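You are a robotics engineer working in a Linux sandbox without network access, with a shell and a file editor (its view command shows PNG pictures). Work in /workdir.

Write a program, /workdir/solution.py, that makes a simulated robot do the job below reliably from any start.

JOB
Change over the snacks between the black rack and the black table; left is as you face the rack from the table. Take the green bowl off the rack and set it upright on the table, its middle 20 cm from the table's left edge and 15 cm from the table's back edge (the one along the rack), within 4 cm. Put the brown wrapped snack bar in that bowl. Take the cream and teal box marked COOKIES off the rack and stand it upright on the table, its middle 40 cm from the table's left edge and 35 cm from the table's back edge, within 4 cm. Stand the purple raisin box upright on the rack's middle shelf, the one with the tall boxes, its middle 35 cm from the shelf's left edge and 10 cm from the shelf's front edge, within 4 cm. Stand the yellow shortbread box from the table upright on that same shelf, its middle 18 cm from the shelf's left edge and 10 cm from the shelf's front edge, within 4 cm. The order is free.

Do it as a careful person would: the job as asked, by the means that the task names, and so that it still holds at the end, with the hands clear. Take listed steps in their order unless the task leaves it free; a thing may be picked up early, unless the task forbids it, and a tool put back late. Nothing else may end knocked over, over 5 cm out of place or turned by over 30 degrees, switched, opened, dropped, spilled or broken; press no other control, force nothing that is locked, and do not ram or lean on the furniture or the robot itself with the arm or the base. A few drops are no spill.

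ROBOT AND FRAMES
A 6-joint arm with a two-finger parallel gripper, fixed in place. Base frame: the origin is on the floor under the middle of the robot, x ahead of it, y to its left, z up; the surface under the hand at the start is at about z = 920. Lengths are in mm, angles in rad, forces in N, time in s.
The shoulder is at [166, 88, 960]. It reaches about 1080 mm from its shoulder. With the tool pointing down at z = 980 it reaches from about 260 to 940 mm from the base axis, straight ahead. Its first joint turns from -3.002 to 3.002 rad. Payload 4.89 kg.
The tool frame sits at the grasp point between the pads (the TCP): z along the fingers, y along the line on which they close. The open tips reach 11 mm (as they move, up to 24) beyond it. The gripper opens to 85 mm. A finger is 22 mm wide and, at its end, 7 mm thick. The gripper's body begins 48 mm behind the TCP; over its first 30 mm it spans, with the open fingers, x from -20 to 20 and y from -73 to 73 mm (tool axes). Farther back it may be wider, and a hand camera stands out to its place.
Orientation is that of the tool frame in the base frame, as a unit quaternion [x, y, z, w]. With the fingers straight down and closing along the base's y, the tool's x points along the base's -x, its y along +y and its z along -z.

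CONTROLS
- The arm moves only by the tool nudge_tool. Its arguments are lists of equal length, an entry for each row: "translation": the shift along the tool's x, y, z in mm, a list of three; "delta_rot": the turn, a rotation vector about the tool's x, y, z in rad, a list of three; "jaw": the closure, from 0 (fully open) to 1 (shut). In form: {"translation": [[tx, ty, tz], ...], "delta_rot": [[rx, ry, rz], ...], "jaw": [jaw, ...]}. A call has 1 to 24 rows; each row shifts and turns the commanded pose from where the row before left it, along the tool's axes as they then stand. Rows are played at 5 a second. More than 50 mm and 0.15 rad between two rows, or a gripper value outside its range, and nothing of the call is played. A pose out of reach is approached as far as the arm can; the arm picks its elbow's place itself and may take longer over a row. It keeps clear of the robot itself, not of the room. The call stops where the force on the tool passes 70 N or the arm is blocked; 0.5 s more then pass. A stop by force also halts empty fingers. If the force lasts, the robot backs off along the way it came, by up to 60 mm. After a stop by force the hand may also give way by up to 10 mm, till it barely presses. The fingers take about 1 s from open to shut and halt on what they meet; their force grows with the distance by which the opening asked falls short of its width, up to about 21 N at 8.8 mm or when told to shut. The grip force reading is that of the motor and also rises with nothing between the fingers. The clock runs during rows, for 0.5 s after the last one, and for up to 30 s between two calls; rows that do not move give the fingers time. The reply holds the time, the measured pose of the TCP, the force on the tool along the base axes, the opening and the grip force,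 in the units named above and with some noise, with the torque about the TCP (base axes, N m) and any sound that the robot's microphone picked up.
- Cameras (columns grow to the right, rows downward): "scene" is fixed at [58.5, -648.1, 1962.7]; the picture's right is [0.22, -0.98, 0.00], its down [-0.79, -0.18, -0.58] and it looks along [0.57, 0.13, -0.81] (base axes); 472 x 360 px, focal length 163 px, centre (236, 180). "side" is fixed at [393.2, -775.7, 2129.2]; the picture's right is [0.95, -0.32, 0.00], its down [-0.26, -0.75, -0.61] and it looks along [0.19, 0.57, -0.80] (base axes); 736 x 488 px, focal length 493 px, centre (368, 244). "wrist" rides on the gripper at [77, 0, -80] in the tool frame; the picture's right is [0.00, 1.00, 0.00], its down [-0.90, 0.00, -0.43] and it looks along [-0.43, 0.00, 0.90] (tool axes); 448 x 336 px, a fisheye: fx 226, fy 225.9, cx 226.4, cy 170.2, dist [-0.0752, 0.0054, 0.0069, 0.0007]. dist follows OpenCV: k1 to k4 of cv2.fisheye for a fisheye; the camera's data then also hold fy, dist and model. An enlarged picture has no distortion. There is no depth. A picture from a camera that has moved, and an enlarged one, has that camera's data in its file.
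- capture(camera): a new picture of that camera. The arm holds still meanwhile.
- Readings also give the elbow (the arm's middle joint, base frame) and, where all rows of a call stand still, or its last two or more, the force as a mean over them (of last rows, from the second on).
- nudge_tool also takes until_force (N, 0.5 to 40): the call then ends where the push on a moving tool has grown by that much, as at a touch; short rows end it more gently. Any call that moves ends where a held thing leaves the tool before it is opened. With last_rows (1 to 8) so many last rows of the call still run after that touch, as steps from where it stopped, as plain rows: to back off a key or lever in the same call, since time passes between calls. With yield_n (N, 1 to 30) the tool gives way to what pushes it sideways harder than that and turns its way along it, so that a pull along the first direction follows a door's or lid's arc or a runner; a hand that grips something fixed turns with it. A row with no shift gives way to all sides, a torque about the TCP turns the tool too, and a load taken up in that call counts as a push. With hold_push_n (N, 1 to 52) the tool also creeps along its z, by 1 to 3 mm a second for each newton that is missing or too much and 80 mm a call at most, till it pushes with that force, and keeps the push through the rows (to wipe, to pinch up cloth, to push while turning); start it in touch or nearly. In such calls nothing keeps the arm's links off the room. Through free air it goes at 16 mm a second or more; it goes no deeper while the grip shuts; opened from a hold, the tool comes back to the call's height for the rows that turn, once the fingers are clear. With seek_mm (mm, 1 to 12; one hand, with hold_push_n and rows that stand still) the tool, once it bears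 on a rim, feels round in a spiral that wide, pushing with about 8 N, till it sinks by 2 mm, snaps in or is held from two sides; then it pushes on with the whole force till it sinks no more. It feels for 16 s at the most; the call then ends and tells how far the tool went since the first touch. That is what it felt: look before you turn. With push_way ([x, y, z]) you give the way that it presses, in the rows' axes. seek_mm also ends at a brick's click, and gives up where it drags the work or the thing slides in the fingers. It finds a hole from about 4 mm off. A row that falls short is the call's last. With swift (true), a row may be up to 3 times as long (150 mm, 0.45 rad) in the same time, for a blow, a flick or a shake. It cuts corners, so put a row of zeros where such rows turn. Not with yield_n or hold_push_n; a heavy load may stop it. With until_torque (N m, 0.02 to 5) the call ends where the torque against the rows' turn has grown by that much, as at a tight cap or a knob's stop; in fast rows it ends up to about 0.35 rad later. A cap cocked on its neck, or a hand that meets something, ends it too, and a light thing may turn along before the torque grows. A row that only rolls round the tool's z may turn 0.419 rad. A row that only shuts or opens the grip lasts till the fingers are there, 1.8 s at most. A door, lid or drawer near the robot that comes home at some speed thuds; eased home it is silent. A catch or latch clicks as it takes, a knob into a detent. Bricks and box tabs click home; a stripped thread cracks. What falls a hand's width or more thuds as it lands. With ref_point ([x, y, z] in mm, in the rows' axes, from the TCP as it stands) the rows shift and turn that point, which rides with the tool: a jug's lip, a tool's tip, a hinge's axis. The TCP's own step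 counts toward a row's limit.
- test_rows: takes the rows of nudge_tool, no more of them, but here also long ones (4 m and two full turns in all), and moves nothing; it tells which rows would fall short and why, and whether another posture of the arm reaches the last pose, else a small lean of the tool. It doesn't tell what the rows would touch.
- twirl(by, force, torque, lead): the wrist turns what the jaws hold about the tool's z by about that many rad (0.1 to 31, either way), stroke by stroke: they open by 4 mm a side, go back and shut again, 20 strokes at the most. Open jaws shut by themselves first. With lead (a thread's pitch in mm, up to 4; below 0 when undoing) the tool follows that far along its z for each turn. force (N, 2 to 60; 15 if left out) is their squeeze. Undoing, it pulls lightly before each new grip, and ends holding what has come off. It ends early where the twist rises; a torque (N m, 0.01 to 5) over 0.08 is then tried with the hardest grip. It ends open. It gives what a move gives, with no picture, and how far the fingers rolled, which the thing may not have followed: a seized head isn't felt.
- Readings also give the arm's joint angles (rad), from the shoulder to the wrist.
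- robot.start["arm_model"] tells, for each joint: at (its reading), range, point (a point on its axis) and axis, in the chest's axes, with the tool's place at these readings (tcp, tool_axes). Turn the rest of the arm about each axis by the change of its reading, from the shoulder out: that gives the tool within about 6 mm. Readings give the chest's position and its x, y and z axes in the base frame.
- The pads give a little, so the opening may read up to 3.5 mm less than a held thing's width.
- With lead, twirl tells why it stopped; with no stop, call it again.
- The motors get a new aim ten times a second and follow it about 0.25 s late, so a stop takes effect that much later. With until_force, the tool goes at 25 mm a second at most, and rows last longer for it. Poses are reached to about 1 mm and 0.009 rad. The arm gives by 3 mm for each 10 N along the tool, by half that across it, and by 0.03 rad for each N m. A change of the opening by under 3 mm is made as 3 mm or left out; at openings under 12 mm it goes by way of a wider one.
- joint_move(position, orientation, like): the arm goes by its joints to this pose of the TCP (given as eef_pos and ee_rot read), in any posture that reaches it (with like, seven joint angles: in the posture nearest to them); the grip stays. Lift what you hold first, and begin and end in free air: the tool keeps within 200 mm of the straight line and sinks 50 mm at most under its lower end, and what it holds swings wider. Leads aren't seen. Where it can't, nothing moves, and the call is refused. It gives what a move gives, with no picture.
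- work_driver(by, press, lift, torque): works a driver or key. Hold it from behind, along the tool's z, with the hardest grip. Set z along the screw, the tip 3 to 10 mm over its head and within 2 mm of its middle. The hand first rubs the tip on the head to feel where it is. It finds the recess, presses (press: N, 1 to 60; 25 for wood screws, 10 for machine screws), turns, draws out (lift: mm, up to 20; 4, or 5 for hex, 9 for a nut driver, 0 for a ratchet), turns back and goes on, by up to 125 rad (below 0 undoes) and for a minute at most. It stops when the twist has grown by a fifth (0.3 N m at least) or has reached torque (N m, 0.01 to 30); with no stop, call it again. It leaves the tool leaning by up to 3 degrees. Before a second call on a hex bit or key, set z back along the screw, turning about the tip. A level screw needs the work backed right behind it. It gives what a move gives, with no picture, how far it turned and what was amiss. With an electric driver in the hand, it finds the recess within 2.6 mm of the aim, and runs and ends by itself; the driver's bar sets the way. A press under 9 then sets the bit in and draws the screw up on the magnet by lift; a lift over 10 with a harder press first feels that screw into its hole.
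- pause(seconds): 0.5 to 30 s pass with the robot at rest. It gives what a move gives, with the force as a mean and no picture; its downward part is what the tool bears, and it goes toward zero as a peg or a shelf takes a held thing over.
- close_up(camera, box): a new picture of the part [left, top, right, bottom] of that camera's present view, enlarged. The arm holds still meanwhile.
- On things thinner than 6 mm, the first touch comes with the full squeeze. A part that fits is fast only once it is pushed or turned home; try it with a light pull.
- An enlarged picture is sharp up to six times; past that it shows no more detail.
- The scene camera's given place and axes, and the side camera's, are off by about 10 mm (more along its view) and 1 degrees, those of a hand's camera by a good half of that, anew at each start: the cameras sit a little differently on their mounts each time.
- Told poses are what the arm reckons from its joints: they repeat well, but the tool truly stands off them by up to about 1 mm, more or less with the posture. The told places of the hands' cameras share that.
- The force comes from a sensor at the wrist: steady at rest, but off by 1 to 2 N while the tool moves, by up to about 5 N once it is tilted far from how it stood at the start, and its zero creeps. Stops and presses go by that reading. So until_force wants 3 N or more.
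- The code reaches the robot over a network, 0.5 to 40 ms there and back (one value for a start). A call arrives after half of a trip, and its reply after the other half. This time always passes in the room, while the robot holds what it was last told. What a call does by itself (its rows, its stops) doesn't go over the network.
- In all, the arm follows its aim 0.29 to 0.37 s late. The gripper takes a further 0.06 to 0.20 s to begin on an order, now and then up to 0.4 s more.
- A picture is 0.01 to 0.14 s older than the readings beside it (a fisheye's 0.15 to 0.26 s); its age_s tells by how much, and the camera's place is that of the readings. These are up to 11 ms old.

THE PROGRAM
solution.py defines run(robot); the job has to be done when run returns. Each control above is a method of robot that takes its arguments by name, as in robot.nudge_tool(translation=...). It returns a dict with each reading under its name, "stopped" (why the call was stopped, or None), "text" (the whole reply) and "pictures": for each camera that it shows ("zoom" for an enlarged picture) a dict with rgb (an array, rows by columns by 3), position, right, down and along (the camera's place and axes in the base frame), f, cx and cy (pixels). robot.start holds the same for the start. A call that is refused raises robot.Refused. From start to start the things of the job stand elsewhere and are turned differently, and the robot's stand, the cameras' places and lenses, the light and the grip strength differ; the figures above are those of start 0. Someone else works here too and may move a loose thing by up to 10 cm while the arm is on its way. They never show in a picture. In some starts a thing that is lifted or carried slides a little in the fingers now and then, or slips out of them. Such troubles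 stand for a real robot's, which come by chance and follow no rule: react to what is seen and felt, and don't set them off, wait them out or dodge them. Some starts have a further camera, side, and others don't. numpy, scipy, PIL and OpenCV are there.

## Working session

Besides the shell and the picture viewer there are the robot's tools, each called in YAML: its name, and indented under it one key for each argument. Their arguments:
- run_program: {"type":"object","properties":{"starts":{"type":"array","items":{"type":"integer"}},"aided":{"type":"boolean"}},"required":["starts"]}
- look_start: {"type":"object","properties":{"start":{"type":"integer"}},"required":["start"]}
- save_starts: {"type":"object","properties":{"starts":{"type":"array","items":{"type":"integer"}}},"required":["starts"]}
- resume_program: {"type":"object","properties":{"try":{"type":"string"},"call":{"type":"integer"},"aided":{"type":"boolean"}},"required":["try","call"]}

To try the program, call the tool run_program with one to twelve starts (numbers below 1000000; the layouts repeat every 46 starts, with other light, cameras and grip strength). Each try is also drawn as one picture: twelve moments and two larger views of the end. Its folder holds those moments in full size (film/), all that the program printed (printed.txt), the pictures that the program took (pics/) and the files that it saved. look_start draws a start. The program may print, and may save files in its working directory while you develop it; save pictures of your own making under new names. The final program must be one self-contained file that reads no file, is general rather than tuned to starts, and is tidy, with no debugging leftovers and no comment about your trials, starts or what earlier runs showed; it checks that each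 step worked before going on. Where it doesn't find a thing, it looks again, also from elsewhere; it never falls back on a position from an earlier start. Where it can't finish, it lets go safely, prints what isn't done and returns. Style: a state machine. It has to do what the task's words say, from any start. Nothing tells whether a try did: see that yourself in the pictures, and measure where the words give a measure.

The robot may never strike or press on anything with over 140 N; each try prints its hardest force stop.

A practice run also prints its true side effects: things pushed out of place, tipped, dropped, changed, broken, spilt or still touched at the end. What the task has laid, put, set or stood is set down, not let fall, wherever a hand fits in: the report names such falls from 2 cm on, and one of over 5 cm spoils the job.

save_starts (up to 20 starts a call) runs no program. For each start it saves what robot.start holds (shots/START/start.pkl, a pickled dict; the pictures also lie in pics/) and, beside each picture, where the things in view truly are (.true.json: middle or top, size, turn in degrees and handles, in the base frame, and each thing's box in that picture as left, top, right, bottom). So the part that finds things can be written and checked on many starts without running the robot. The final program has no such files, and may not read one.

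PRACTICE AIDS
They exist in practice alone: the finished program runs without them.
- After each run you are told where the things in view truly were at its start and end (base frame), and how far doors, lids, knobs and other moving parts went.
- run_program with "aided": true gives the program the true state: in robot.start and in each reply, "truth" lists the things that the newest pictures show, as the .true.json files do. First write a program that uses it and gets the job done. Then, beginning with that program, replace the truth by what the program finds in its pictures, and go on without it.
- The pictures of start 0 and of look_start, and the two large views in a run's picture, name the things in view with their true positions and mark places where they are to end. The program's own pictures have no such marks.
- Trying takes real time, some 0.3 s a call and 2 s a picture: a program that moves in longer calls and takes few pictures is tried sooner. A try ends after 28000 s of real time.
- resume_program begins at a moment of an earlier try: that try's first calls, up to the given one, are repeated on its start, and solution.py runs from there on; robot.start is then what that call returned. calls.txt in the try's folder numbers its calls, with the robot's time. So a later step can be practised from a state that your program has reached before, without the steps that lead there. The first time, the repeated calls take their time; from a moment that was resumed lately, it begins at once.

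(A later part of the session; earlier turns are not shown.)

run_program:
  starts: [257,266,267,268,269,270,271,272,273,274,275,1021]

```text
start 257: the program ran to its end; ended at 621 s after 259 calls; force stops 0; side effects: none; picture: runs/059_start257/film.png
truly, at the start (base frame, mm): bowl middle [930.0, 161.0, 1290.0], turned -142.0 degrees; black table top [744.0, -623.0, 920.0], turned -45.0 degrees; cookie box middle [979.0, -37.0, 1327.0], turned 101.0 degrees; raisin box middle [439.0, -193.0, 987.0], turned -17.0 degrees; rack's box shelf top [1012.0, 188.0, 1265.0], turned -45.0 degrees; shortbread box middle [710.0, -403.0, 957.0], turned 62.0 degrees; snack bar middle [687.0, -209.0, 931.0], turned -118.0 degrees
truly, at the end (base frame, mm): bowl middle [551.0, -51.0, 945.0], turned -33.0 degrees; cookie box middle [554.0, -337.0, 982.0], turned 25.0 degrees; raisin box middle [803.0, 103.0, 1332.0], turned -125.0 degrees; rack's box shelf top [1012.0, 188.0, 1265.0], turned -45.0 degrees; shortbread box middle [682.0, 224.0, 1302.0], turned 95.0 degrees; snack bar middle [542.0, -48.0, 958.0], turned 180.0 degrees; mug middle [825.0, -20.0, 1614.0], turned -98.0 degrees; bowl middle [947.0, -127.0, 1602.0], turned -45.0 degrees
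truly, parts that move: pastry box flap turns from 0 (shut) to 170 (open) degrees: -0 at the start, -0 to -0 on the way, -0 at the end
  STROKE [ 489.8  164.2 1327. ] 146.0 [ 432.   243.7 1337.4] [[-0.22, 0.41, 0.88], [0.97, 0.09, 0.2], [-0.0, 0.91, -0.42]]
   inhand 25 carry cooki dc 33 [-21.  -0.  -5.] tilt 5
The cookie box has shifted in the fingers.
   inhand 27 set_down cooki dc 39 [21.  1. 16.] tilt 1
The cookie box has shifted in the fingers.
  down cookie box dz 13
All done.
t 621 real 769 pics 60 room None

start 266: the program ran to its end; ended at 715 s after 302 calls; force stops 0; side effects: none; picture: runs/059_start266/film.png
truly, at the start (base frame, mm): bowl middle [568.0, 657.0, 1290.0], turned 128.0 degrees; black table top [1067.0, 85.0, 920.0], turned 0.0 degrees; cookie box middle [813.0, 629.0, 1327.0], turned 128.0 degrees; raisin box middle [557.0, 180.0, 987.0], turned 82.0 degrees; rack's box shelf top [683.0, 849.0, 1265.0], turned 0.0 degrees; shortbread box middle [869.0, 196.0, 957.0], turned -92.0 degrees; snack bar middle [917.0, 416.0, 931.0], turned 132.0 degrees; camera power brick middle [415.0, -5.0, 935.0], turned 0.0 degrees; camera low-voltage lead middle [358.0, 87.0, 913.0]
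truly, at the end (base frame, mm): bowl middle [526.0, 349.0, 945.0], turned -122.0 degrees; black table top [1067.0, 85.0, 920.0], turned 0.0 degrees; cookie box middle [726.0, 152.0, 982.0], turned 111.0 degrees; raisin box middle [594.0, 639.0, 1332.0], turned 90.0 degrees; rack's box shelf top [683.0, 849.0, 1265.0], turned 0.0 degrees; shortbread box middle [424.0, 637.0, 1302.0], turned -50.0 degrees; snack bar middle [520.0, 355.0, 959.0], turned -45.0 degrees; mug middle [698.0, 569.0, 1614.0], turned -53.0 degrees; bowl middle [859.0, 580.0, 1602.0], turned 0.0 degrees
truly, parts that move: pastry box flap turns from 0 (shut) to 170 (open) degrees: -0 at the start, -0 to -0 on the way, -0 at the end
  PLAY carry stopped in row 11: the held thing left the tool; the command [ 438.5   84.8 1333.7] aim [ 408.7   85.3 1335.4] 
carry: stopped in row 11: the held thing left the tool; the commanded pose is now the measured one
lift: the cookie box has left the fingers
  way_up 22 cookie box 2 1.0 tilt 0
  follow 50 green bowl None err None
carry: the bowl is not where it was
All done.
t 715 real 791 pics 67 room None

start 267: the program ran to its end; ended at 559 s after 233 calls; force stops 0; side effects: none; picture: runs/059_start267/film.png
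truly, at the start (base frame, mm): bowl middle [783.0, 89.0, 1290.0], turned 140.0 degrees; black table top [744.0, -623.0, 920.0], turned -45.0 degrees; cookie box middle [982.0, -29.0, 1327.0], turned 111.0 degrees; raisin box middle [500.0, -186.0, 987.0], turned -70.0 degrees; rack's box shelf top [1012.0, 189.0, 1265.0], turned -45.0 degrees; shortbread box middle [759.0, -330.0, 957.0], turned 133.0 degrees; snack bar middle [716.0, -41.0, 931.0], turned -39.0 degrees
truly, at the end (base frame, mm): bowl middle [541.0, -51.0, 945.0], turned -62.0 degrees; black table top [744.0, -623.0, 920.0], turned -45.0 degrees; cookie box middle [550.0, -337.0, 982.0], turned -105.0 degrees; raisin box middle [804.0, 101.0, 1332.0], turned 4.0 degrees; rack's box shelf top [1012.0, 189.0, 1265.0], turned -45.0 degrees; shortbread box middle [682.0, 222.0, 1302.0], turned -135.0 degrees; snack bar middle [548.0, -65.0, 956.0], turned -58.0 degrees; mug middle [825.0, -20.0, 1614.0], turned -98.0 degrees; bowl middle [947.0, -126.0, 1602.0], turned -45.0 degrees
truly, parts that move: pastry box flap turns from 0 (shut) to 170 (open) degrees: -0 at the start, -0 to -0 on the way, -0 at the end; left table drawer slides from 0 (shut) to 330 (open) mm: 0 at the start, 0 to 0 on the way, 0 at the end
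   inhand 19 lift cooki dc 21 [-7.  2. 13.] tilt 4
The cookie box has shifted in the fingers.
   inhand 20 carry cooki dc 22 [20. -0.  5.] tilt 3
The cookie box has shifted in the fingers.
All done.
t 559 real 652 pics 54 room None

start 268: the program ran to its end; ended at 538 s after 230 calls; force stops 0; side effects: none; picture: runs/059_start268/film.png
truly, at the start (base frame, mm): bowl middle [895.0, -8.0, 1290.0], turned -17.0 degrees; black table top [745.0, -764.0, 920.0], turned -45.0 degrees; cookie box middle [977.0, -181.0, 1327.0], turned 33.0 degrees; raisin box middle [443.0, -361.0, 987.0], turned 40.0 degrees; rack's box shelf top [1012.0, 47.0, 1265.0], turned -45.0 degrees; shortbread box middle [721.0, -509.0, 957.0], turned 45.0 degrees; snack bar middle [849.0, -388.0, 931.0], turned 37.0 degrees
truly, at the end (base frame, mm): bowl middle [554.0, -194.0, 945.0], turned 83.0 degrees; black table top [745.0, -764.0, 920.0], turned -45.0 degrees; cookie box middle [550.0, -479.0, 982.0], turned 55.0 degrees; raisin box middle [804.0, -40.0, 1332.0], turned 35.0 degrees; rack's box shelf top [1012.0, 47.0, 1265.0], turned -45.0 degrees; shortbread box middle [684.0, 79.0, 1302.0], turned 85.0 degrees; snack bar middle [547.0, -190.0, 959.0], turned -15.0 degrees; mug middle [825.0, -161.0, 1614.0], turned -98.0 degrees; bowl middle [947.0, -268.0, 1602.0], turned -45.0 degrees
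truly, parts that move: pastry box flap turns from 0 (shut) to 170 (open) degrees: -0 at the start, -0 to -0 on the way, -0 at the end
All done.
t 538 real 628 pics 54 room None

start 269: the program ran to its end; ended at 776 s after 343 calls; force stops 0; side effects: none; picture: runs/059_start269/film.png
truly, at the start (base frame, mm): bowl middle [799.0, 6.0, 1290.0], turned -130.0 degrees; black table top [780.0, -729.0, 920.0], turned -45.0 degrees; cookie box middle [982.0, -164.0, 1327.0], turned -106.0 degrees; raisin box middle [526.0, -303.0, 987.0], turned -125.0 degrees; rack's box shelf top [1048.0, 83.0, 1265.0], turned -45.0 degrees; shortbread box middle [757.0, -473.0, 957.0], turned 45.0 degrees; snack bar middle [755.0, -305.0, 931.0], turned -167.0 degrees
truly, at the end (base frame, mm): bowl middle [584.0, -159.0, 945.0], turned -9.0 degrees; black table top [780.0, -729.0, 920.0], turned -45.0 degrees; cookie box middle [585.0, -446.0, 982.0], turned -155.0 degrees; raisin box middle [839.0, -8.0, 1332.0], turned -124.0 degrees; rack's box shelf top [1048.0, 83.0, 1265.0], turned -45.0 degrees; shortbread box middle [719.0, 114.0, 1302.0], turned 85.0 degrees; snack bar middle [576.0, -157.0, 959.0], turned 164.0 degrees; mug middle [861.0, -126.0, 1614.0], turned -98.0 degrees; bowl middle [982.0, -232.0, 1602.0], turned -45.0 degrees
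truly, parts that move: pastry box flap turns from 0 (shut) to 170 (open) degrees: -0 at the start, -0 to -0 on the way, -0 at the end
  down cookie box dz 13
set_down: the cookie box has left the fingers
  way_up 28 cookie box 2 1.0 tilt 0
  PLAY lift stopped in row 8: the held thing left the tool; the commande [ 421.  -129.9  988.6] aim [ 421.3 -130.2  999.9] 
lift: the snack bar has left the fingers
  PLAY carry stopped in row 6: the held thing left the tool; the commande [ 341.9 -139.1 1030.6] aim [ 194.5 -149.8 1031.9] 
carry: the snack bar has left the fingers
All done.
t 776 real 802 pics 78 room None

start 270: the program ran to its end; ended at 662 s after 266 calls; force stops 0; side effects: none; picture: runs/059_start270/film.png
truly, at the start (base frame, mm): bowl middle [693.0, -22.0, 1290.0], turned -109.0 degrees; black table top [674.0, -764.0, 920.0], turned -45.0 degrees; cookie box middle [919.0, -179.0, 1327.0], turned 0.0 degrees; raisin box middle [347.0, -401.0, 987.0], turned -4.0 degrees; rack's box shelf top [941.0, 47.0, 1265.0], turned -45.0 degrees; shortbread box middle [621.0, -547.0, 957.0], turned 21.0 degrees; snack bar middle [727.0, -324.0, 931.0], turned 136.0 degrees
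truly, at the end (base frame, mm): bowl middle [481.0, -193.0, 945.0], turned 1.0 degrees; black table top [674.0, -764.0, 920.0], turned -45.0 degrees; cookie box middle [478.0, -478.0, 982.0], turned -165.0 degrees; raisin box middle [735.0, -39.0, 1332.0], turned 35.0 degrees; rack's box shelf top [941.0, 47.0, 1265.0], turned -45.0 degrees; shortbread box middle [614.0, 82.0, 1302.0], turned 74.0 degrees; snack bar middle [470.0, -190.0, 958.0], turned 0.0 degrees; mug middle [754.0, -161.0, 1614.0], turned -98.0 degrees
truly, parts that move: left table drawer slides from 0 (shut) to 330 (open) mm: 0 at the start, 0 to 0 on the way, 0 at the end
  search 10 raisin box 8 merit 1.18 [ 253. -428.  988.] yaw 141 tilt 0 err None
All done.
t 662 real 778 pics 63 room None

start 271: the program ran to its end; ended at 596 s after 253 calls; force stops 0; side effects: none; picture: runs/059_start271/film.png
truly, at the start (base frame, mm): bowl middle [572.0, 699.0, 1290.0], turned -173.0 degrees; black table top [1017.0, 35.0, 920.0], turned 0.0 degrees; cookie box middle [767.0, 618.0, 1327.0], turned -125.0 degrees; raisin box middle [542.0, 101.0, 987.0], turned -93.0 degrees; rack's box shelf top [633.0, 799.0, 1265.0], turned 0.0 degrees; shortbread box middle [832.0, 183.0, 957.0], turned 96.0 degrees; snack bar middle [770.0, 365.0, 931.0], turned -159.0 degrees
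truly, at the end (base frame, mm): bowl middle [479.0, 305.0, 945.0], turned -65.0 degrees; black table top [1017.0, 35.0, 920.0], turned 0.0 degrees; cookie box middle [679.0, 103.0, 982.0], turned 70.0 degrees; raisin box middle [546.0, 591.0, 1332.0], turned -90.0 degrees; rack's box shelf top [633.0, 799.0, 1265.0], turned 0.0 degrees; shortbread box middle [377.0, 590.0, 1302.0], turned 139.0 degrees; snack bar middle [469.0, 303.0, 959.0], turned -150.0 degrees; mug middle [648.0, 519.0, 1614.0], turned -53.0 degrees; bowl middle [809.0, 530.0, 1602.0], turned 0.0 degrees; kettle corn box middle [945.0, 584.0, 1345.0], turned 86.0 degrees
truly, parts that move: pastry box flap turns from 0 (shut) to 170 (open) degrees: -0 at the start, -0 to -0 on the way, -0 at the end; left table drawer slides from 0 (shut) to 330 (open) mm: 0 at the start, 0 to 0 on the way, 0 at the end
  follow 26 shortbread box [12. 92.  0.] err None
The shortbread box is not where it was.
All done.
t 596 real 643 pics 59 room None

start 272: the program ran to its end; ended at 618 s after 270 calls; force stops 0; side effects: none; picture: runs/059_start272/film.png
truly, at the start (base frame, mm): bowl middle [762.0, 78.0, 1290.0], turned 26.0 degrees; black table top [674.0, -694.0, 920.0], turned -45.0 degrees; cookie box middle [937.0, -84.0, 1327.0], turned 82.0 degrees; raisin box middle [401.0, -257.0, 987.0], turned 96.0 degrees; rack's box shelf top [942.0, 118.0, 1265.0], turned -45.0 degrees; shortbread box middle [651.0, -438.0, 957.0], turned 45.0 degrees; snack bar middle [619.0, -237.0, 931.0], turned -3.0 degrees
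truly, at the end (base frame, mm): bowl middle [482.0, -124.0, 945.0], turned 149.0 degrees; black table top [674.0, -694.0, 920.0], turned -45.0 degrees; cookie box middle [481.0, -409.0, 982.0], turned 35.0 degrees; raisin box middle [735.0, 30.0, 1332.0], turned -155.0 degrees; rack's box shelf top [942.0, 118.0, 1265.0], turned -45.0 degrees; shortbread box middle [614.0, 151.0, 1302.0], turned 95.0 degrees; snack bar middle [472.0, -121.0, 958.0], turned -15.0 degrees; mug middle [754.0, -91.0, 1614.0], turned -98.0 degrees; bowl middle [876.0, -197.0, 1602.0], turned -45.0 degrees; kettle corn box middle [1010.0, -255.0, 1345.0], turned 41.0 degrees
truly, parts that move: pastry box flap turns from 0 (shut) to 170 (open) degrees: -0 at the start, -0 to -0 on the way, -0 at the end; left table drawer slides from 0 (shut) to 330 (open) mm: 0 at the start, 0 to 0 on the way, 0 at the end
  follow 13 green bowl [ 63. -46.   0.] err None
The green bowl is not where it was.
All done.
t 618 real 728 pics 62 room None

start 273: the program ran to its end; ended at 574 s after 247 calls; force stops 0; side effects: none; picture: runs/059_start273/film.png
truly, at the start (base frame, mm): bowl middle [861.0, 55.0, 1290.0], turned -38.0 degrees; black table top [709.0, -729.0, 920.0], turned -45.0 degrees; cookie box middle [932.0, -118.0, 1327.0], turned -94.0 degrees; raisin box middle [441.0, -327.0, 987.0], turned 84.0 degrees; shortbread box middle [686.0, -473.0, 957.0], turned 45.0 degrees; snack bar middle [718.0, -334.0, 931.0], turned 132.0 degrees
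truly, at the end (base frame, mm): bowl middle [516.0, -156.0, 945.0], turned 58.0 degrees; black table top [709.0, -729.0, 920.0], turned -45.0 degrees; cookie box middle [514.0, -443.0, 982.0], turned -155.0 degrees; raisin box middle [772.0, -5.0, 1332.0], turned -175.0 degrees; rack's box shelf top [977.0, 83.0, 1265.0], turned -45.0 degrees; shortbread box middle [646.0, 118.0, 1302.0], turned 95.0 degrees; snack bar middle [508.0, -156.0, 959.0], turned 0.0 degrees; mug middle [790.0, -126.0, 1614.0], turned -98.0 degrees; bowl middle [912.0, -232.0, 1602.0], turned -45.0 degrees
truly, parts that move: pastry box flap turns from 0 (shut) to 170 (open) degrees: -0 at the start, -0 to -0 on the way, -0 at the end; left table drawer slides from 0 (shut) to 330 (open) mm: 0 at the start, 0 to 0 on the way, 0 at the end
All done.
t 574 real 650 pics 57 room None

start 274: the program ran to its end; ended at 532 s after 227 calls; force stops 0; side effects: none; picture: runs/059_start274/film.png
truly, at the start (base frame, mm): bowl middle [830.0, -55.0, 1290.0], turned -48.0 degrees; black table top [709.0, -800.0, 920.0], turned -45.0 degrees; cookie box middle [961.0, -162.0, 1327.0], turned 44.0 degrees; raisin box middle [412.0, -390.0, 987.0], turned 139.0 degrees; rack's box shelf top [977.0, 12.0, 1265.0], turned -45.0 degrees; shortbread box middle [686.0, -544.0, 957.0], turned 45.0 degrees; snack bar middle [641.0, -332.0, 931.0], turned -138.0 degrees
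truly, at the end (base frame, mm): bowl middle [523.0, -230.0, 945.0], turned 46.0 degrees; black table top [709.0, -800.0, 920.0], turned -45.0 degrees; cookie box middle [518.0, -514.0, 982.0], turned 45.0 degrees; raisin box middle [771.0, -78.0, 1332.0], turned -166.0 degrees; rack's box shelf top [977.0, 12.0, 1265.0], turned -45.0 degrees; shortbread box middle [652.0, 45.0, 1302.0], turned 85.0 degrees; snack bar middle [515.0, -228.0, 959.0], turned 164.0 degrees; mug middle [790.0, -197.0, 1614.0], turned -98.0 degrees; bowl middle [911.0, -303.0, 1602.0], turned -45.0 degrees; kettle corn box middle [1046.0, -361.0, 1345.0], turned 41.0 degrees
truly, parts that move: pastry box flap turns from 0 (shut) to 170 (open) degrees: -0 at the start, -0 to -0 on the way, -0 at the end
All done.
t 532 real 629 pics 54 room None

start 275: the program ran to its end; ended at 594 s after 253 calls; force stops 0; side effects: none; picture: runs/059_start275/film.png
truly, at the start (base frame, mm): bowl middle [755.0, -594.0, 1290.0], turned 170.0 degrees; black table top [85.0, -1067.0, 920.0], turned -90.0 degrees; cookie box middle [606.0, -810.0, 1327.0], turned -26.0 degrees; raisin box middle [135.0, -584.0, 987.0], turned 13.0 degrees; rack's box shelf top [849.0, -683.0, 1265.0], turned -90.0 degrees; shortbread box middle [250.0, -870.0, 957.0], turned 0.0 degrees; snack bar middle [424.0, -740.0, 931.0], turned 179.0 degrees
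truly, at the end (base frame, mm): bowl middle [355.0, -532.0, 945.0], turned -111.0 degrees; black table top [85.0, -1067.0, 920.0], turned -90.0 degrees; cookie box middle [153.0, -729.0, 982.0], turned 9.0 degrees; raisin box middle [646.0, -599.0, 1332.0], turned -179.0 degrees; rack's box shelf top [849.0, -683.0, 1265.0], turned -90.0 degrees; shortbread box middle [641.0, -428.0, 1302.0], turned 30.0 degrees; snack bar middle [351.0, -525.0, 960.0], turned 120.0 degrees; mug middle [569.0, -698.0, 1614.0], turned -143.0 degrees; bowl middle [580.0, -859.0, 1602.0], turned -90.0 degrees; kettle corn box middle [634.0, -995.0, 1345.0], turned -4.0 degrees
  follow 13 green bowl [-73. -60.   0.] err None
The green bowl is not where it was.
All done.
t 594 real 661 pics 59 room None

start 1021: the program ran to its end; ended at 1680 s after 735 calls; force stops 0; side effects: green bowl tipped; green bowl was dropped, not set down; bowl was let fall 37 cm into its place; picture: runs/059_start1021/film.png
truly, at the start (base frame, mm): bowl middle [709.0, -116.0, 1290.0], turned -55.0 degrees; black table top [674.0, -835.0, 920.0], turned -45.0 degrees; cookie box middle [901.0, -267.0, 1327.0], turned 102.0 degrees; raisin box middle [314.0, -474.0, 987.0], turned -9.0 degrees; rack's box shelf top [942.0, -23.0, 1265.0], turned -45.0 degrees; shortbread box middle [623.0, -626.0, 957.0], turned -131.0 degrees; snack bar middle [728.0, -425.0, 931.0], turned -62.0 degrees; mug middle [754.0, -232.0, 1614.0], turned -98.0 degrees
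truly, at the end (base frame, mm): bowl middle [442.0, -480.0, 945.0], turned 4.0 degrees; black table top [674.0, -835.0, 920.0], turned -45.0 degrees; cookie box middle [486.0, -559.0, 982.0], turned -152.0 degrees; raisin box middle [731.0, -111.0, 1332.0], turned -144.0 degrees; rack's box shelf top [942.0, -23.0, 1265.0], turned -45.0 degrees; shortbread box middle [611.0, 6.0, 1302.0], turned -105.0 degrees; snack bar middle [452.0, -472.0, 980.0], turned -180.0 degrees; mug middle [754.0, -232.0, 1614.0], turned -98.0 degrees; bowl middle [876.0, -338.0, 1602.0], turned -45.0 degrees
truly, parts that move: pastry box flap turns from 0 (shut) to 170 (open) degrees: -0 at the start, -0 to -0 on the way, -0 at the end; left table drawer slides from 0 (shut) to 330 (open) mm: 0 at the start, 0 to 0 on the way, 0 at the end
 40 carry short dc 19 [-1. -1. 13.] tilt 4
The shortbread box has shifted in the fingers.
  follow 48 raisin box [ -5. -30.   0.] err None
The raisin box is not where it was.
  follow 55 green bowl None err None
The green bowl is not where it was.
  follow 62 raisin box [ -5. -30.   0.] err None
The raisin box is not where it was.
  follow 69 raisin box [ -5. -28.   0.] err None
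   inhand 70 lift raisi dc 27 [20. -1. 17.] tilt 1
The raisin box has shifted in the fingers.
  PLAY carry stopped in row 8: the held thing left the tool; the commande [ 208.8 -387.8 1144.4] aim [ 170.5 -391.7 1285. ] 
carry: the raisin box has left the fingers
  way_up 74 raisin box 2 1.0 tilt 0
  follow 85 green bowl None err None
The green bowl is not where it was.
  follow 90 green bowl None err None
The green bowl is not where it was.
  follow 95 green bowl None err None
take: the hand met something on its way to the green bowl
  follow 98 green bowl None err None
take: the hand met something on its way to the green bowl
  follow 101 green bowl None err None
take: the hand met something on its way to the green bowl
  TEXT carry ['heard: thud']
  PLAY carry stopped in row 21: the held thing left the tool; the command [ 359.  -164.8 1046.7] aim [ 356.5 -186.5 1045.8] 
carry: the snack bar has left the fingers
  follow 114 green bowl None err None
carry: the bowl is not where it was
  follow 122 green bowl None err None
carry: the bowl is not where it was
  PLAY lift stopped in row 5: the held thing left the tool; the commande [ 269.5 -593.3  977.8] aim [ 269.4 -593.4 1002.3] 
lift: the snack bar has left the fingers
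  PLAY carry stopped in row 10: the held thing left the tool; the command [ 297.7 -517.8 1023.5] aim [ 315.7 -452.5 1058.5] 
carry: the snack bar has left the fingers
  down snack bar dz 15
  search 145 green bowl 2 merit 1.17 [ 316. -325.  944.] yaw 0 tilt 0 err None
  search 147 green bowl 2 merit 1.09 None None err None
  search 150 green bowl 3 merit 1.14 [ 318. -348.  944.] yaw 0 tilt 0 err None
  search 152 green bowl 2 merit 1.11 [ 326. -321.  944.] yaw 0 tilt 0 err None
  search 154 green bowl 2 merit 1.23 [ 325. -332.  944.] yaw 0 tilt 0 err None
  search 156 green bowl 2 merit 1.09 None None err None
  search 159 green bowl 3 merit 0.59 None None err None
  search 162 green bowl 3 merit 1.03 None None err None
  search 164 snack bar 2 merit 1.38 [ 335. -309.  930.] yaw -137 tilt 0 err None
Not done: green bowl, snack bar
t 1680 real 1936 pics 173 room None
```

```bash
cd /workdir && head -50 runs/059_start1021/printed.txt | cut -c1-220; echo; head -70 runs/059_start1021/notes.txt | cut -c1-200
```

```text
  TEXT carry ['heard: thud']
  PLAY carry stopped in row 9: the held thing left the tool; the commande [ 264.5 -124.9 1366.4] aim [ 270.  -166.6 1232. ] 
carry: the green bowl has left the fingers
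   inhand 22 carry cooki dc 21 [-9.  0.  8.] tilt 5
The cookie box has shifted in the fingers.
  misses 25 green bowl None
  follow 30 green bowl None err None
The green bowl is not where it was.
   inhand 40 carry short dc 19 [-1. -1. 13.] tilt 4
The shortbread box has shifted in the fingers.
  follow 48 raisin box [ -5. -30.   0.] err None
The raisin box is not where it was.
  follow 55 green bowl None err None
The green bowl is not where it was.
  follow 62 raisin box [ -5. -30.   0.] err None
The raisin box is not where it was.
  follow 69 raisin box [ -5. -28.   0.] err None
   inhand 70 lift raisi dc 27 [20. -1. 17.] tilt 1
The raisin box has shifted in the fingers.
  PLAY carry stopped in row 8: the held thing left the tool; the commande [ 208.8 -387.8 1144.4] aim [ 170.5 -391.7 1285. ] 
carry: the raisin box has left the fingers
  way_up 74 raisin box 2 1.0 tilt 0
  follow 85 green bowl None err None
The green bowl is not where it was.
  follow 90 green bowl None err None
The green bowl is not where it was.
  follow 95 green bowl None err None
take: the hand met something on its way to the green bowl
  follow 98 green bowl None err None
take: the hand met something on its way to the green bowl
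  follow 101 green bowl None err None
take: the hand met something on its way to the green bowl
  TEXT carry ['heard: thud']
  PLAY carry stopped in row 21: the held thing left the tool; the command [ 359.  -164.8 1046.7] aim [ 356.5 -186.5 1045.8] 
carry: the snack bar has left the fingers
  follow 114 green bowl None err None
carry: the bowl is not where it was
  follow 122 green bowl None err None
carry: the bowl is not where it was
  PLAY lift stopped in row 5: the held thing left the tool; the commande [ 269.5 -593.3  977.8] aim [ 269.4 -593.4 1002.3] 
lift: the snack bar has left the fingers
  PLAY carry stopped in row 10: the held thing left the tool; the command [ 297.7 -517.8 1023.5] aim [ 315.7 -452.5 1058.5] 
carry: the snack bar has left the fingers
  down snack bar dz 15
  search 145 green bowl 2 merit 1.17 [ 316. -325.  944.] yaw 0 tilt 0 err None
  search 147 green bowl 2 merit 1.09 None None err None
  search 150 green bowl 3 merit 1.14 [ 318. -348.  944.] yaw 0 tilt 0 err None
  search 152 green bowl 2 merit 1.11 [ 326. -321.  944.] yaw 0 tilt 0 err None
  search 154 green bowl 2 merit 1.23 [ 325. -332.  944.] yaw 0 tilt 0 err None
  search 156 green bowl 2 merit 1.09 None None err None

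[26] tune 5 fit 0.90 mount [0. 0. 0. 0. 0. 0.] roomerr None
[56] tune 8 fit 1.00 mount [ 2.2  2.2 -3.3 -1.5  0.3  1.1] roomerr None
[72] tune 11 fit 1.01 mount [ 2.2  2.2 -3.6 -1.5  0.2  1.1] roomerr None
[72]   search 10 green bowl 3 merit 1.91 [ 254.  122. 1290.] yaw 0 tilt 0 err None
[72]   search 10 cookie box 3 merit 1.92 [ 497.  148. 1327.] yaw 146 tilt 0 err None
[72]   search 10 shortbread box 8 merit 1.99 [ 556. -304.  958.] yaw 94 tilt 0 err None
[72]   search 10 raisin box 8 merit 1.48 [ 230. -411.  988.] yaw 38 tilt 0 err None
[72]   search 10 snack bar 8 merit 2.09 [487. -86. 930.] yaw 162 tilt 0 err None
[106] tune 13 fit 1.01 mount [ 1.8  2.5 -3.1 -1.4  0.3  1.1] roomerr None
[106]   search 12 green bowl 2 merit 1.91 [ 256.  120. 1290.] yaw 0 tilt 0 err None
[106] PLAN green bowl az60 dip62 cam-0.0 cost6 lowFalse to [ 200. -150.  944.]
[122]   follow 13 green bowl same err None
[127]    ask 0.0 4.0 23.7
[127] took 4.0 23.7 give 0.37
[132]   TEXT carry ['heard: thud']
[132]   PLAY carry stopped in row 9: the held thing left the tool; the commande [ 264.5 -124.9 1366.4] aim [ 270.  -166.6 1232. ] 
[154] tune 16 fit 1.01 mount [ 2.   2.5 -3.  -1.4  0.2  1.1] roomerr None
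[154]   search 15 green bowl 2 merit 1.47 [ 309. -292.  944.] yaw 0 tilt 0 err None
[167]   search 17 green bowl 2 merit 1.49 [ 306. -318.  944.] yaw 0 tilt 0 err None
[186]   search 19 cookie box 2 merit 1.54 [ 498.  148. 1327.] yaw 147 tilt 0 err None
[186] PLAN cookie box az-9 dip24 cam-0.9 cost60 lowFalse to [ 400. -350.  982.]
[202]   follow 20 cookie box same err None
[208]    ask 39.3 40.0 2.2
[210]    ask 30.1 33.5 13.8
[210] took 33.5 13.8 give 0.37
[213]    inhand 21 lift cooki dc 0 [0. 0. 0.] tilt 0
[229]    inhand 22 carry cooki dc 21 [-9.  0.  8.] tilt 5
[235]    inhand 23 carry cooki dc 0 [0. 0. 0.] tilt 5
[243] down dz -1.6 [ 2.9 -1.6 -3.5] 33.5 14.6
[266]   search 25 cookie box 2 merit 2.12 [ 401. -350.  982.] yaw -110 tilt 0 err None
[266]   misses 25 green bowl None
[281]   search 27 green bowl 2 merit 1.58 [ 314. -324.  944.] yaw 0 tilt 0 err None
[296]   search 29 green bowl 2 merit 1.49 [ 330. -316.  944.] yaw 0 tilt 0 err None
[296] PLAN green bowl az-85 dip59 cam-0.0 cost0 lowFalse to [ 200. -150.  944.]
[309]   follow 30 green bowl None err None
[332]   search 32 green bowl 2 merit 1.54 [ 321. -314.  944.] yaw 0 tilt 0 err None
[347]   search 34 green bowl 2 merit 1.44 [ 316. -324.  944.] yaw 0 tilt 0 err None
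[367]   search 36 shortbread box 2 merit 2.11 [ 556. -304.  958.] yaw 93 tilt 0 err None
[367] PLAN shortbread box az77 dip30 cam0.9 cost34 lowFalse to [  99.  139. 1302.]
[379]   follow 37 shortbread box same err None
[385]    ask 47.3 49.3 4.3
[387]    ask 38.1 41.2 11.9
[387] took 41.2 11.9 give 0.37
[390]    inhand 38 lift short dc 0 [0. 0. 0.] tilt 0
[399]    inhand 39 carry short dc 0 [0. 0. 0.] tilt 1
[404]    inhand 40 carry short dc 19 [-1. -1. 13.] tilt 4
[407]    inhand 41 carry short dc 0 [0. 0. 0.] tilt 4
[414] down dz -1.2 [ 2.5  0.4 -0.4] 41.2 12.4
[428]   search 43 shortbread box 2 merit 2.01 [  99.  137. 1302.] yaw 121 tilt 0 err None
[447]   search 45 green bowl 2 merit 1.42 [ 324. -324.  944.] yaw 0 tilt 0 err None
[461]   search 47 raisin box 2 merit 2.11 [ 227. -414.  988.] yaw 37 tilt 0 err None
[461] PLAN raisin box az-127 dip30 cam-0.9 cost31 lowFalse to [ 269.  139. 1332.]
[477]   follow 48 raisin box [ -5. -30.   0.] err None
[495]   search 50 raisin box 2 merit 2.12 [ 227. -414.  988.] yaw 37 tilt 0 err None
[510]   search 52 raisin box 2 merit 1.95 [ 227. -414.  988.] yaw 37 tilt 0 err None
[526]   search 54 green bowl 2 merit 1.49 [ 314. -315.  944.] yaw 0 tilt 0 err None
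[526] PLAN green bowl az0 dip62 cam-0.0 cost0 lowFalse to [ 200. -150.  944.]
[535]   follow 55 green bowl None err None
[554]   search 57 green bowl 2 merit 1.65 [ 308. -322.  944.] yaw 0 tilt 0 err None
[572]   search 59 green bowl 2 merit 1.45 [ 314. -333.  944.] yaw 0 tilt 0 err None
[590]   search 61 raisin box 2 merit 2.09 [ 228. -414.  988.] yaw 38 tilt 0 err None
[590] PLAN raisin box az-126 dip30 cam-0.9 cost31 lowFalse to [ 269.  139. 1332.]
[596]   follow 62 raisin box [ -5. -30.   0.] err None
[614]   search 64 raisin box 2 merit 2.06 [ 227. -413.  988.] yaw 36 tilt 0 err None
[628]   search 66 raisin box 2 merit 2.09 [ 226. -413.  988.] yaw 36 tilt 0 err None
[644]   search 68 green bowl 2 merit 1.54 [ 309. -325.  944.] yaw 0 tilt 0 err None
[644] PLAN raisin box az-128 dip30 cam-0.9 cost31 lowFalse to [ 269.  139. 1332.]
[657]   follow 69 raisin box [ -5. -28.   0.] err None
[663]    ask 38.3 37.2 1.8
[665]    ask 29.1 33.5 15.4
```

View /workdir/runs/059_start1021/film.png

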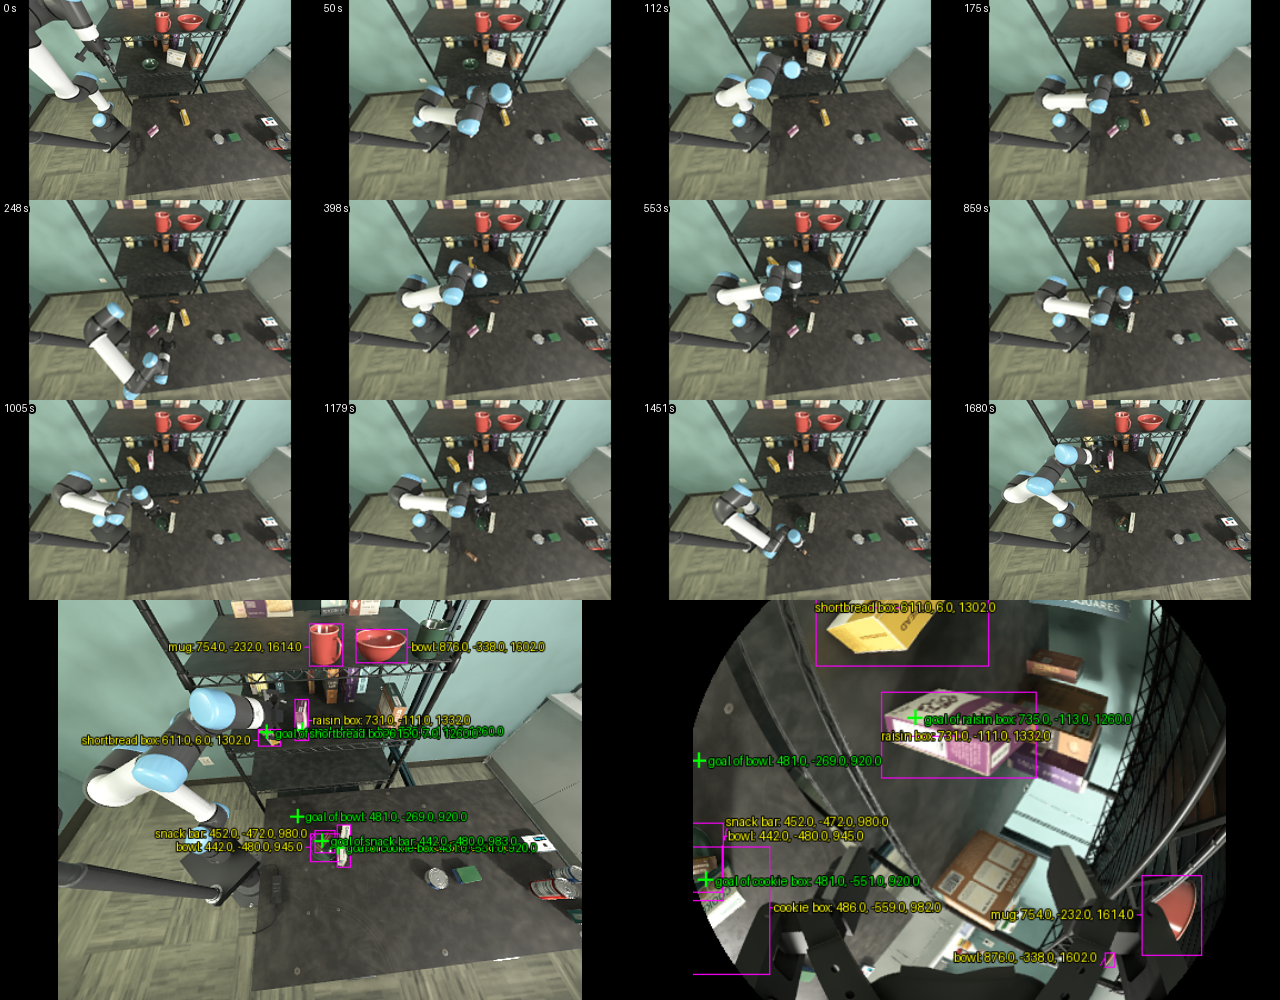

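```bash
cd /workdir && ls -d runs/*/ | wc -l; echo; grep -l "bowl has left" runs/*/printed.txt; echo; for f in runs/05[4-9]*/notes.txt; do grep -A3 "PLAN green bowl" $f | grep -E "took|ask 0.0" | head -1 | awk '{printf "%s/%s ", $(NF-1), $NF}'; done; echo; echo; grep -h "held thing left" runs/0[3-5]*/printed.txt | wc -l;  grep -A1 "held thing left" runs/0[3-5]*/printed.txt | grep -v "^--" | sed 's/stopped in row \([0-9]*\): the held thing left the tool; the command[e]*/r\1/' | grep PLAY | cut -c1-140
```

```text
179

runs/025_start3/printed.txt
runs/044_start114/printed.txt
runs/052_start105/printed.txt
runs/053_start4/printed.txt
runs/055_start249/printed.txt
runs/055_start251/printed.txt
runs/057_start3/printed.txt
runs/059_start1021/printed.txt

3.2/21.5 5.3/37.1 4.0/17.8 4.0/34.4 5.2/22.5 4.4/21.4 4.8/17.9 5.2/22.0 3.2/28.8 4.8/25.3 4.8/32.4 2.7/36.2 4.4/35.6 4.9/41.4 3.2/17.0 2.8/30.1 2.9/28.7 4.4/37.8 2.8/19.0 4.1/24.2 2.8/31.5 4.3/40.4 5.2/27.4 4.4/22.3 5.2/21.7 3.2/23.0 5.1/22.6 2.8/21.5 4.8/40.3 4.3/20.4 3.2/19.6 5.2/25.7 4.8/22.7 3.6/22.7 4.8/40.8 2.9/18.5 5.3/40.5 5.2/22.1 3.2/20.0 4.3/37.6 4.8/41.4 2.7/32.2 3.5/37.4 5.2/39.0 3.2/38.1 3.6/41.2 4.7/19.1 4.0/23.7 4.8/35.1 3.6/31.7 4.8/22.0 4.4/30.2 2.9/25.6 2.7/37.1 4.8/31.8 5.3/30.7 4.8/38.3 4.5/37.1 4.0/33.5 

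59
runs/032_start146/printed.txt:  PLAY carry r18 [ 398.7 -297.7 1063.8] aim [ 400. -287. 1056.] 
runs/032_start175/printed.txt:  PLAY take r3 [ 427.9  199.4 1338.9] aim [ 427.6  199.5 1339.8] 
runs/043_start167/printed.txt:  PLAY carry r20 [ 426.6 -392.3 1063. ] aim [ 421.5 -409.2 1046. ] 
runs/044_start105/printed.txt:  PLAY carry r15 [ 345.7 -158.2 1325.1] aim [ 345.2 -158.8 1325. ] 
runs/044_start111/printed.txt:  PLAY carry r7 [ 389.2 -119.7 1031.9] aim [ 195.2 -147.6 1031.9] 
runs/044_start114/printed.txt:  PLAY carry r23 [ 260.7 -120.6 1015.7] aim [ 260.  -122.  1015.9] 
runs/044_start114/printed.txt:  PLAY lift r7 [ 338.7 -157.9  986.4] aim [ 338.5 -157.6 1001.3] 
runs/044_start139/printed.txt:  PLAY take r3 [ 506.3  157.1 1309.5] aim [ 506.2  156.9 1310.1] 
runs/044_start94/printed.txt:  PLAY carry r23 [ 363.9 -595.6 1032.4] aim [ 360. -600. 1027.] 
runs/051_start1023/printed.txt:  PLAY carry r24 [ 280.3   73.7 1400.6] aim [ 278.5   75.8 1401. ] 
runs/051_start148/printed.txt:  PLAY carry r11 [ 284.1 -256.5 1288.6] aim [ 320.7 -199.6 1410.7] 
runs/052_start105/printed.txt:  PLAY carry r14 [ 312.  -174.1 1016. ] aim [ 264.  -132.9 1015.9] 
runs/052_start111/printed.txt:  PLAY carry r9 [ 299.8 -498.1 1138.6] aim [ 283.8 -200.6 1308.1] 
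runs/053_start1023/printed.txt:  PLAY carry r13 [ 396.3 -351.8 1154.3] aim [ 396.6 -352.3 1153.7] 
runs/053_start105/printed.txt:  PLAY carry r15 [ 404.6 -388.8 1126. ] aim [ 405.2 -389.1 1126.3] 
runs/053_start105/printed.txt:  PLAY take r3 [ 312.1 -582.8  974.3] aim [ 312.5 -582.9  975.3] 
runs/053_start111/printed.txt:  PLAY carry r10 [ 360.7 -566.  1142.3] aim [ 342.9 -592.6 1115.9] 
runs/053_start4/printed.txt:  PLAY carry r14 [ 312.9 -158.7 1070. ] aim [ 266.  -155.8 1015.9] 
runs/053_start4/printed.txt:  PLAY take r3 [ 531.5  136.5 1310.4] aim [ 531.   136.4 1310.4] 
runs/053_start4/printed.txt:  PLAY lift r3 [ 521.4  130.3 1320.4] aim [ 520.8  130.4 1320.5] 
runs/053_start4/printed.txt:  PLAY carry r12 [ 679.2 -360.9 1112.7] aim [ 654.  -463.6 1149.4] 
runs/053_start4/printed.txt:  PLAY lift r4 [ 679.6 -324.3 1022. ] aim [ 679.1 -324.4 1056.4] 
runs/053_start4/printed.txt:  PLAY lift r5 [ 562.7 -327.2  981.3] aim [ 562.6 -327.7 1008.4] 
runs/053_start4/printed.txt:  PLAY carry r15 [ 366.8 -274.2 1299. ] aim [ 374.6 -259.8 1347.8] 
runs/054_start236/printed.txt:  PLAY carry r9 [ 528.7 -192.3 1200. ] aim [ 316.3   -3.4 1360.9] 
runs/054_start238/printed.txt:  PLAY carry r16 [ 230.8 -350.2 1147.6] aim [ 232.1 -348.7 1148.8] 
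runs/055_start249/printed.txt:  PLAY carry r16 [ 264.6 -147.9 1039.8] aim [ 266.2 -150.  1015.9] 
runs/055_start250/printed.txt:  PLAY carry r8 [ 506.4 -323.2 1150.1] aim [ 432.5 -257.8 1281.9] 
runs/055_start251/printed.txt:  PLAY carry r16 [ 264.7 -160.3 1026.4] aim [ 265.2 -161.5 1015.9] 
runs/055_start251/printed.txt:  PLAY take r1 [ 506.6  105.6 1309.5] aim [ 506.6  105.8 1309.5] 
runs/055_start252/printed.txt:  PLAY carry r12 [ 444.6 -243.  1250.5] aim [ 427.8 -233.3 1278.6] 
runs/056_start41/printed.txt:  PLAY take r3 [ 451.4  116.7 1349.8] aim [ 451.5  116.7 1349.9] 
runs/056_start41/printed.txt:  PLAY lift r4 [ 451.4  117.1 1369.4] aim [ 451.5  116.6 1402. ] 
runs/057_start14/printed.txt:  PLAY lift r9 [ 540.6 -306.1 1007.5] aim [ 541.2 -305.9 1006.7] 
runs/057_start23/printed.txt:  PLAY carry r15 [ 331.5 -137.6 1040.3] aim [ 318.2 -139.2 1040.4] 
runs/057_start28/printed.txt:  PLAY carry r12 [ 306.2 -156.1 1041.2] aim [ 288.9 -153.2 1039.4] 
runs/057_start3/printed.txt:  PLAY carry r12 [ 264.3 -178.6 1121.1] aim [ 264.  -167.1 1015.9] 
runs/057_start41/printed.txt:  PLAY take r3 [ 452.8  116.6 1350.3] aim [ 452.9  116.8 1350.2] 
runs/057_start41/printed.txt:  PLAY take r3 [ 453.7  116.6 1348. ] aim [ 453.8  116.7 1348.2] 
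runs/057_start41/printed.txt:  PLAY take r3 [ 607.2 -310.1  954.6] aim [ 607.4 -309.9  955.4] 
runs/057_start41/printed.txt:  PLAY lift r9 [ 607.7 -309.8 1006.3] aim [ 607.3 -310.2 1007. ] 
runs/058_start256/printed.txt:  PLAY carry r15 [ 420.8 -381.5 1096. ] aim [ 409.9 -406.1 1084. ] 
runs/058_start259/printed.txt:  PLAY take r1 [ 275.6 -351.  1005. ] aim [ 275.5 -351.1 1004.6] 
runs/058_start264/printed.txt:  PLAY carry r13 [ 431.3 -205.6 1289.4] aim [ 289.3  -34.9 1350.9] 
runs/058_start264/printed.txt:  PLAY carry r16 [ 533.3 -445.4 1031.9] aim [ 537.5 -507.8 1034.5] 
runs/059_start1021/printed.txt:  PLAY carry r9 [ 264.5 -124.9 1366.4] aim [ 270.  -166.6 1232. ] 
runs/059_start1021/printed.txt:  PLAY carry r8 [ 208.8 -387.8 1144.4] aim [ 170.5 -391.7 1285. ] 
runs/059_start1021/printed.txt:  PLAY carry r21 [ 359.  -164.8 1046.7] aim [ 356.5 -186.5 1045.8] 
runs/059_start1021/printed.txt:  PLAY lift r5 [ 269.5 -593.3  977.8] aim [ 269.4 -593.4 1002.3] 
runs/059_start1021/printed.txt:  PLAY carry r10 [ 297.7 -517.8 1023.5] aim [ 315.7 -452.5 1058.5] 
runs/059_start266/printed.txt:  PLAY carry r11 [ 438.5   84.8 1333.7] aim [ 408.7   85.3 1335.4] 
runs/059_start269/printed.txt:  PLAY lift r8 [ 421.  -129.9  988.6] aim [ 421.3 -130.2  999.9] 
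runs/059_start269/printed.txt:  PLAY carry r6 [ 341.9 -139.1 1030.6] aim [ 194.5 -149.8 1031.9] 
```

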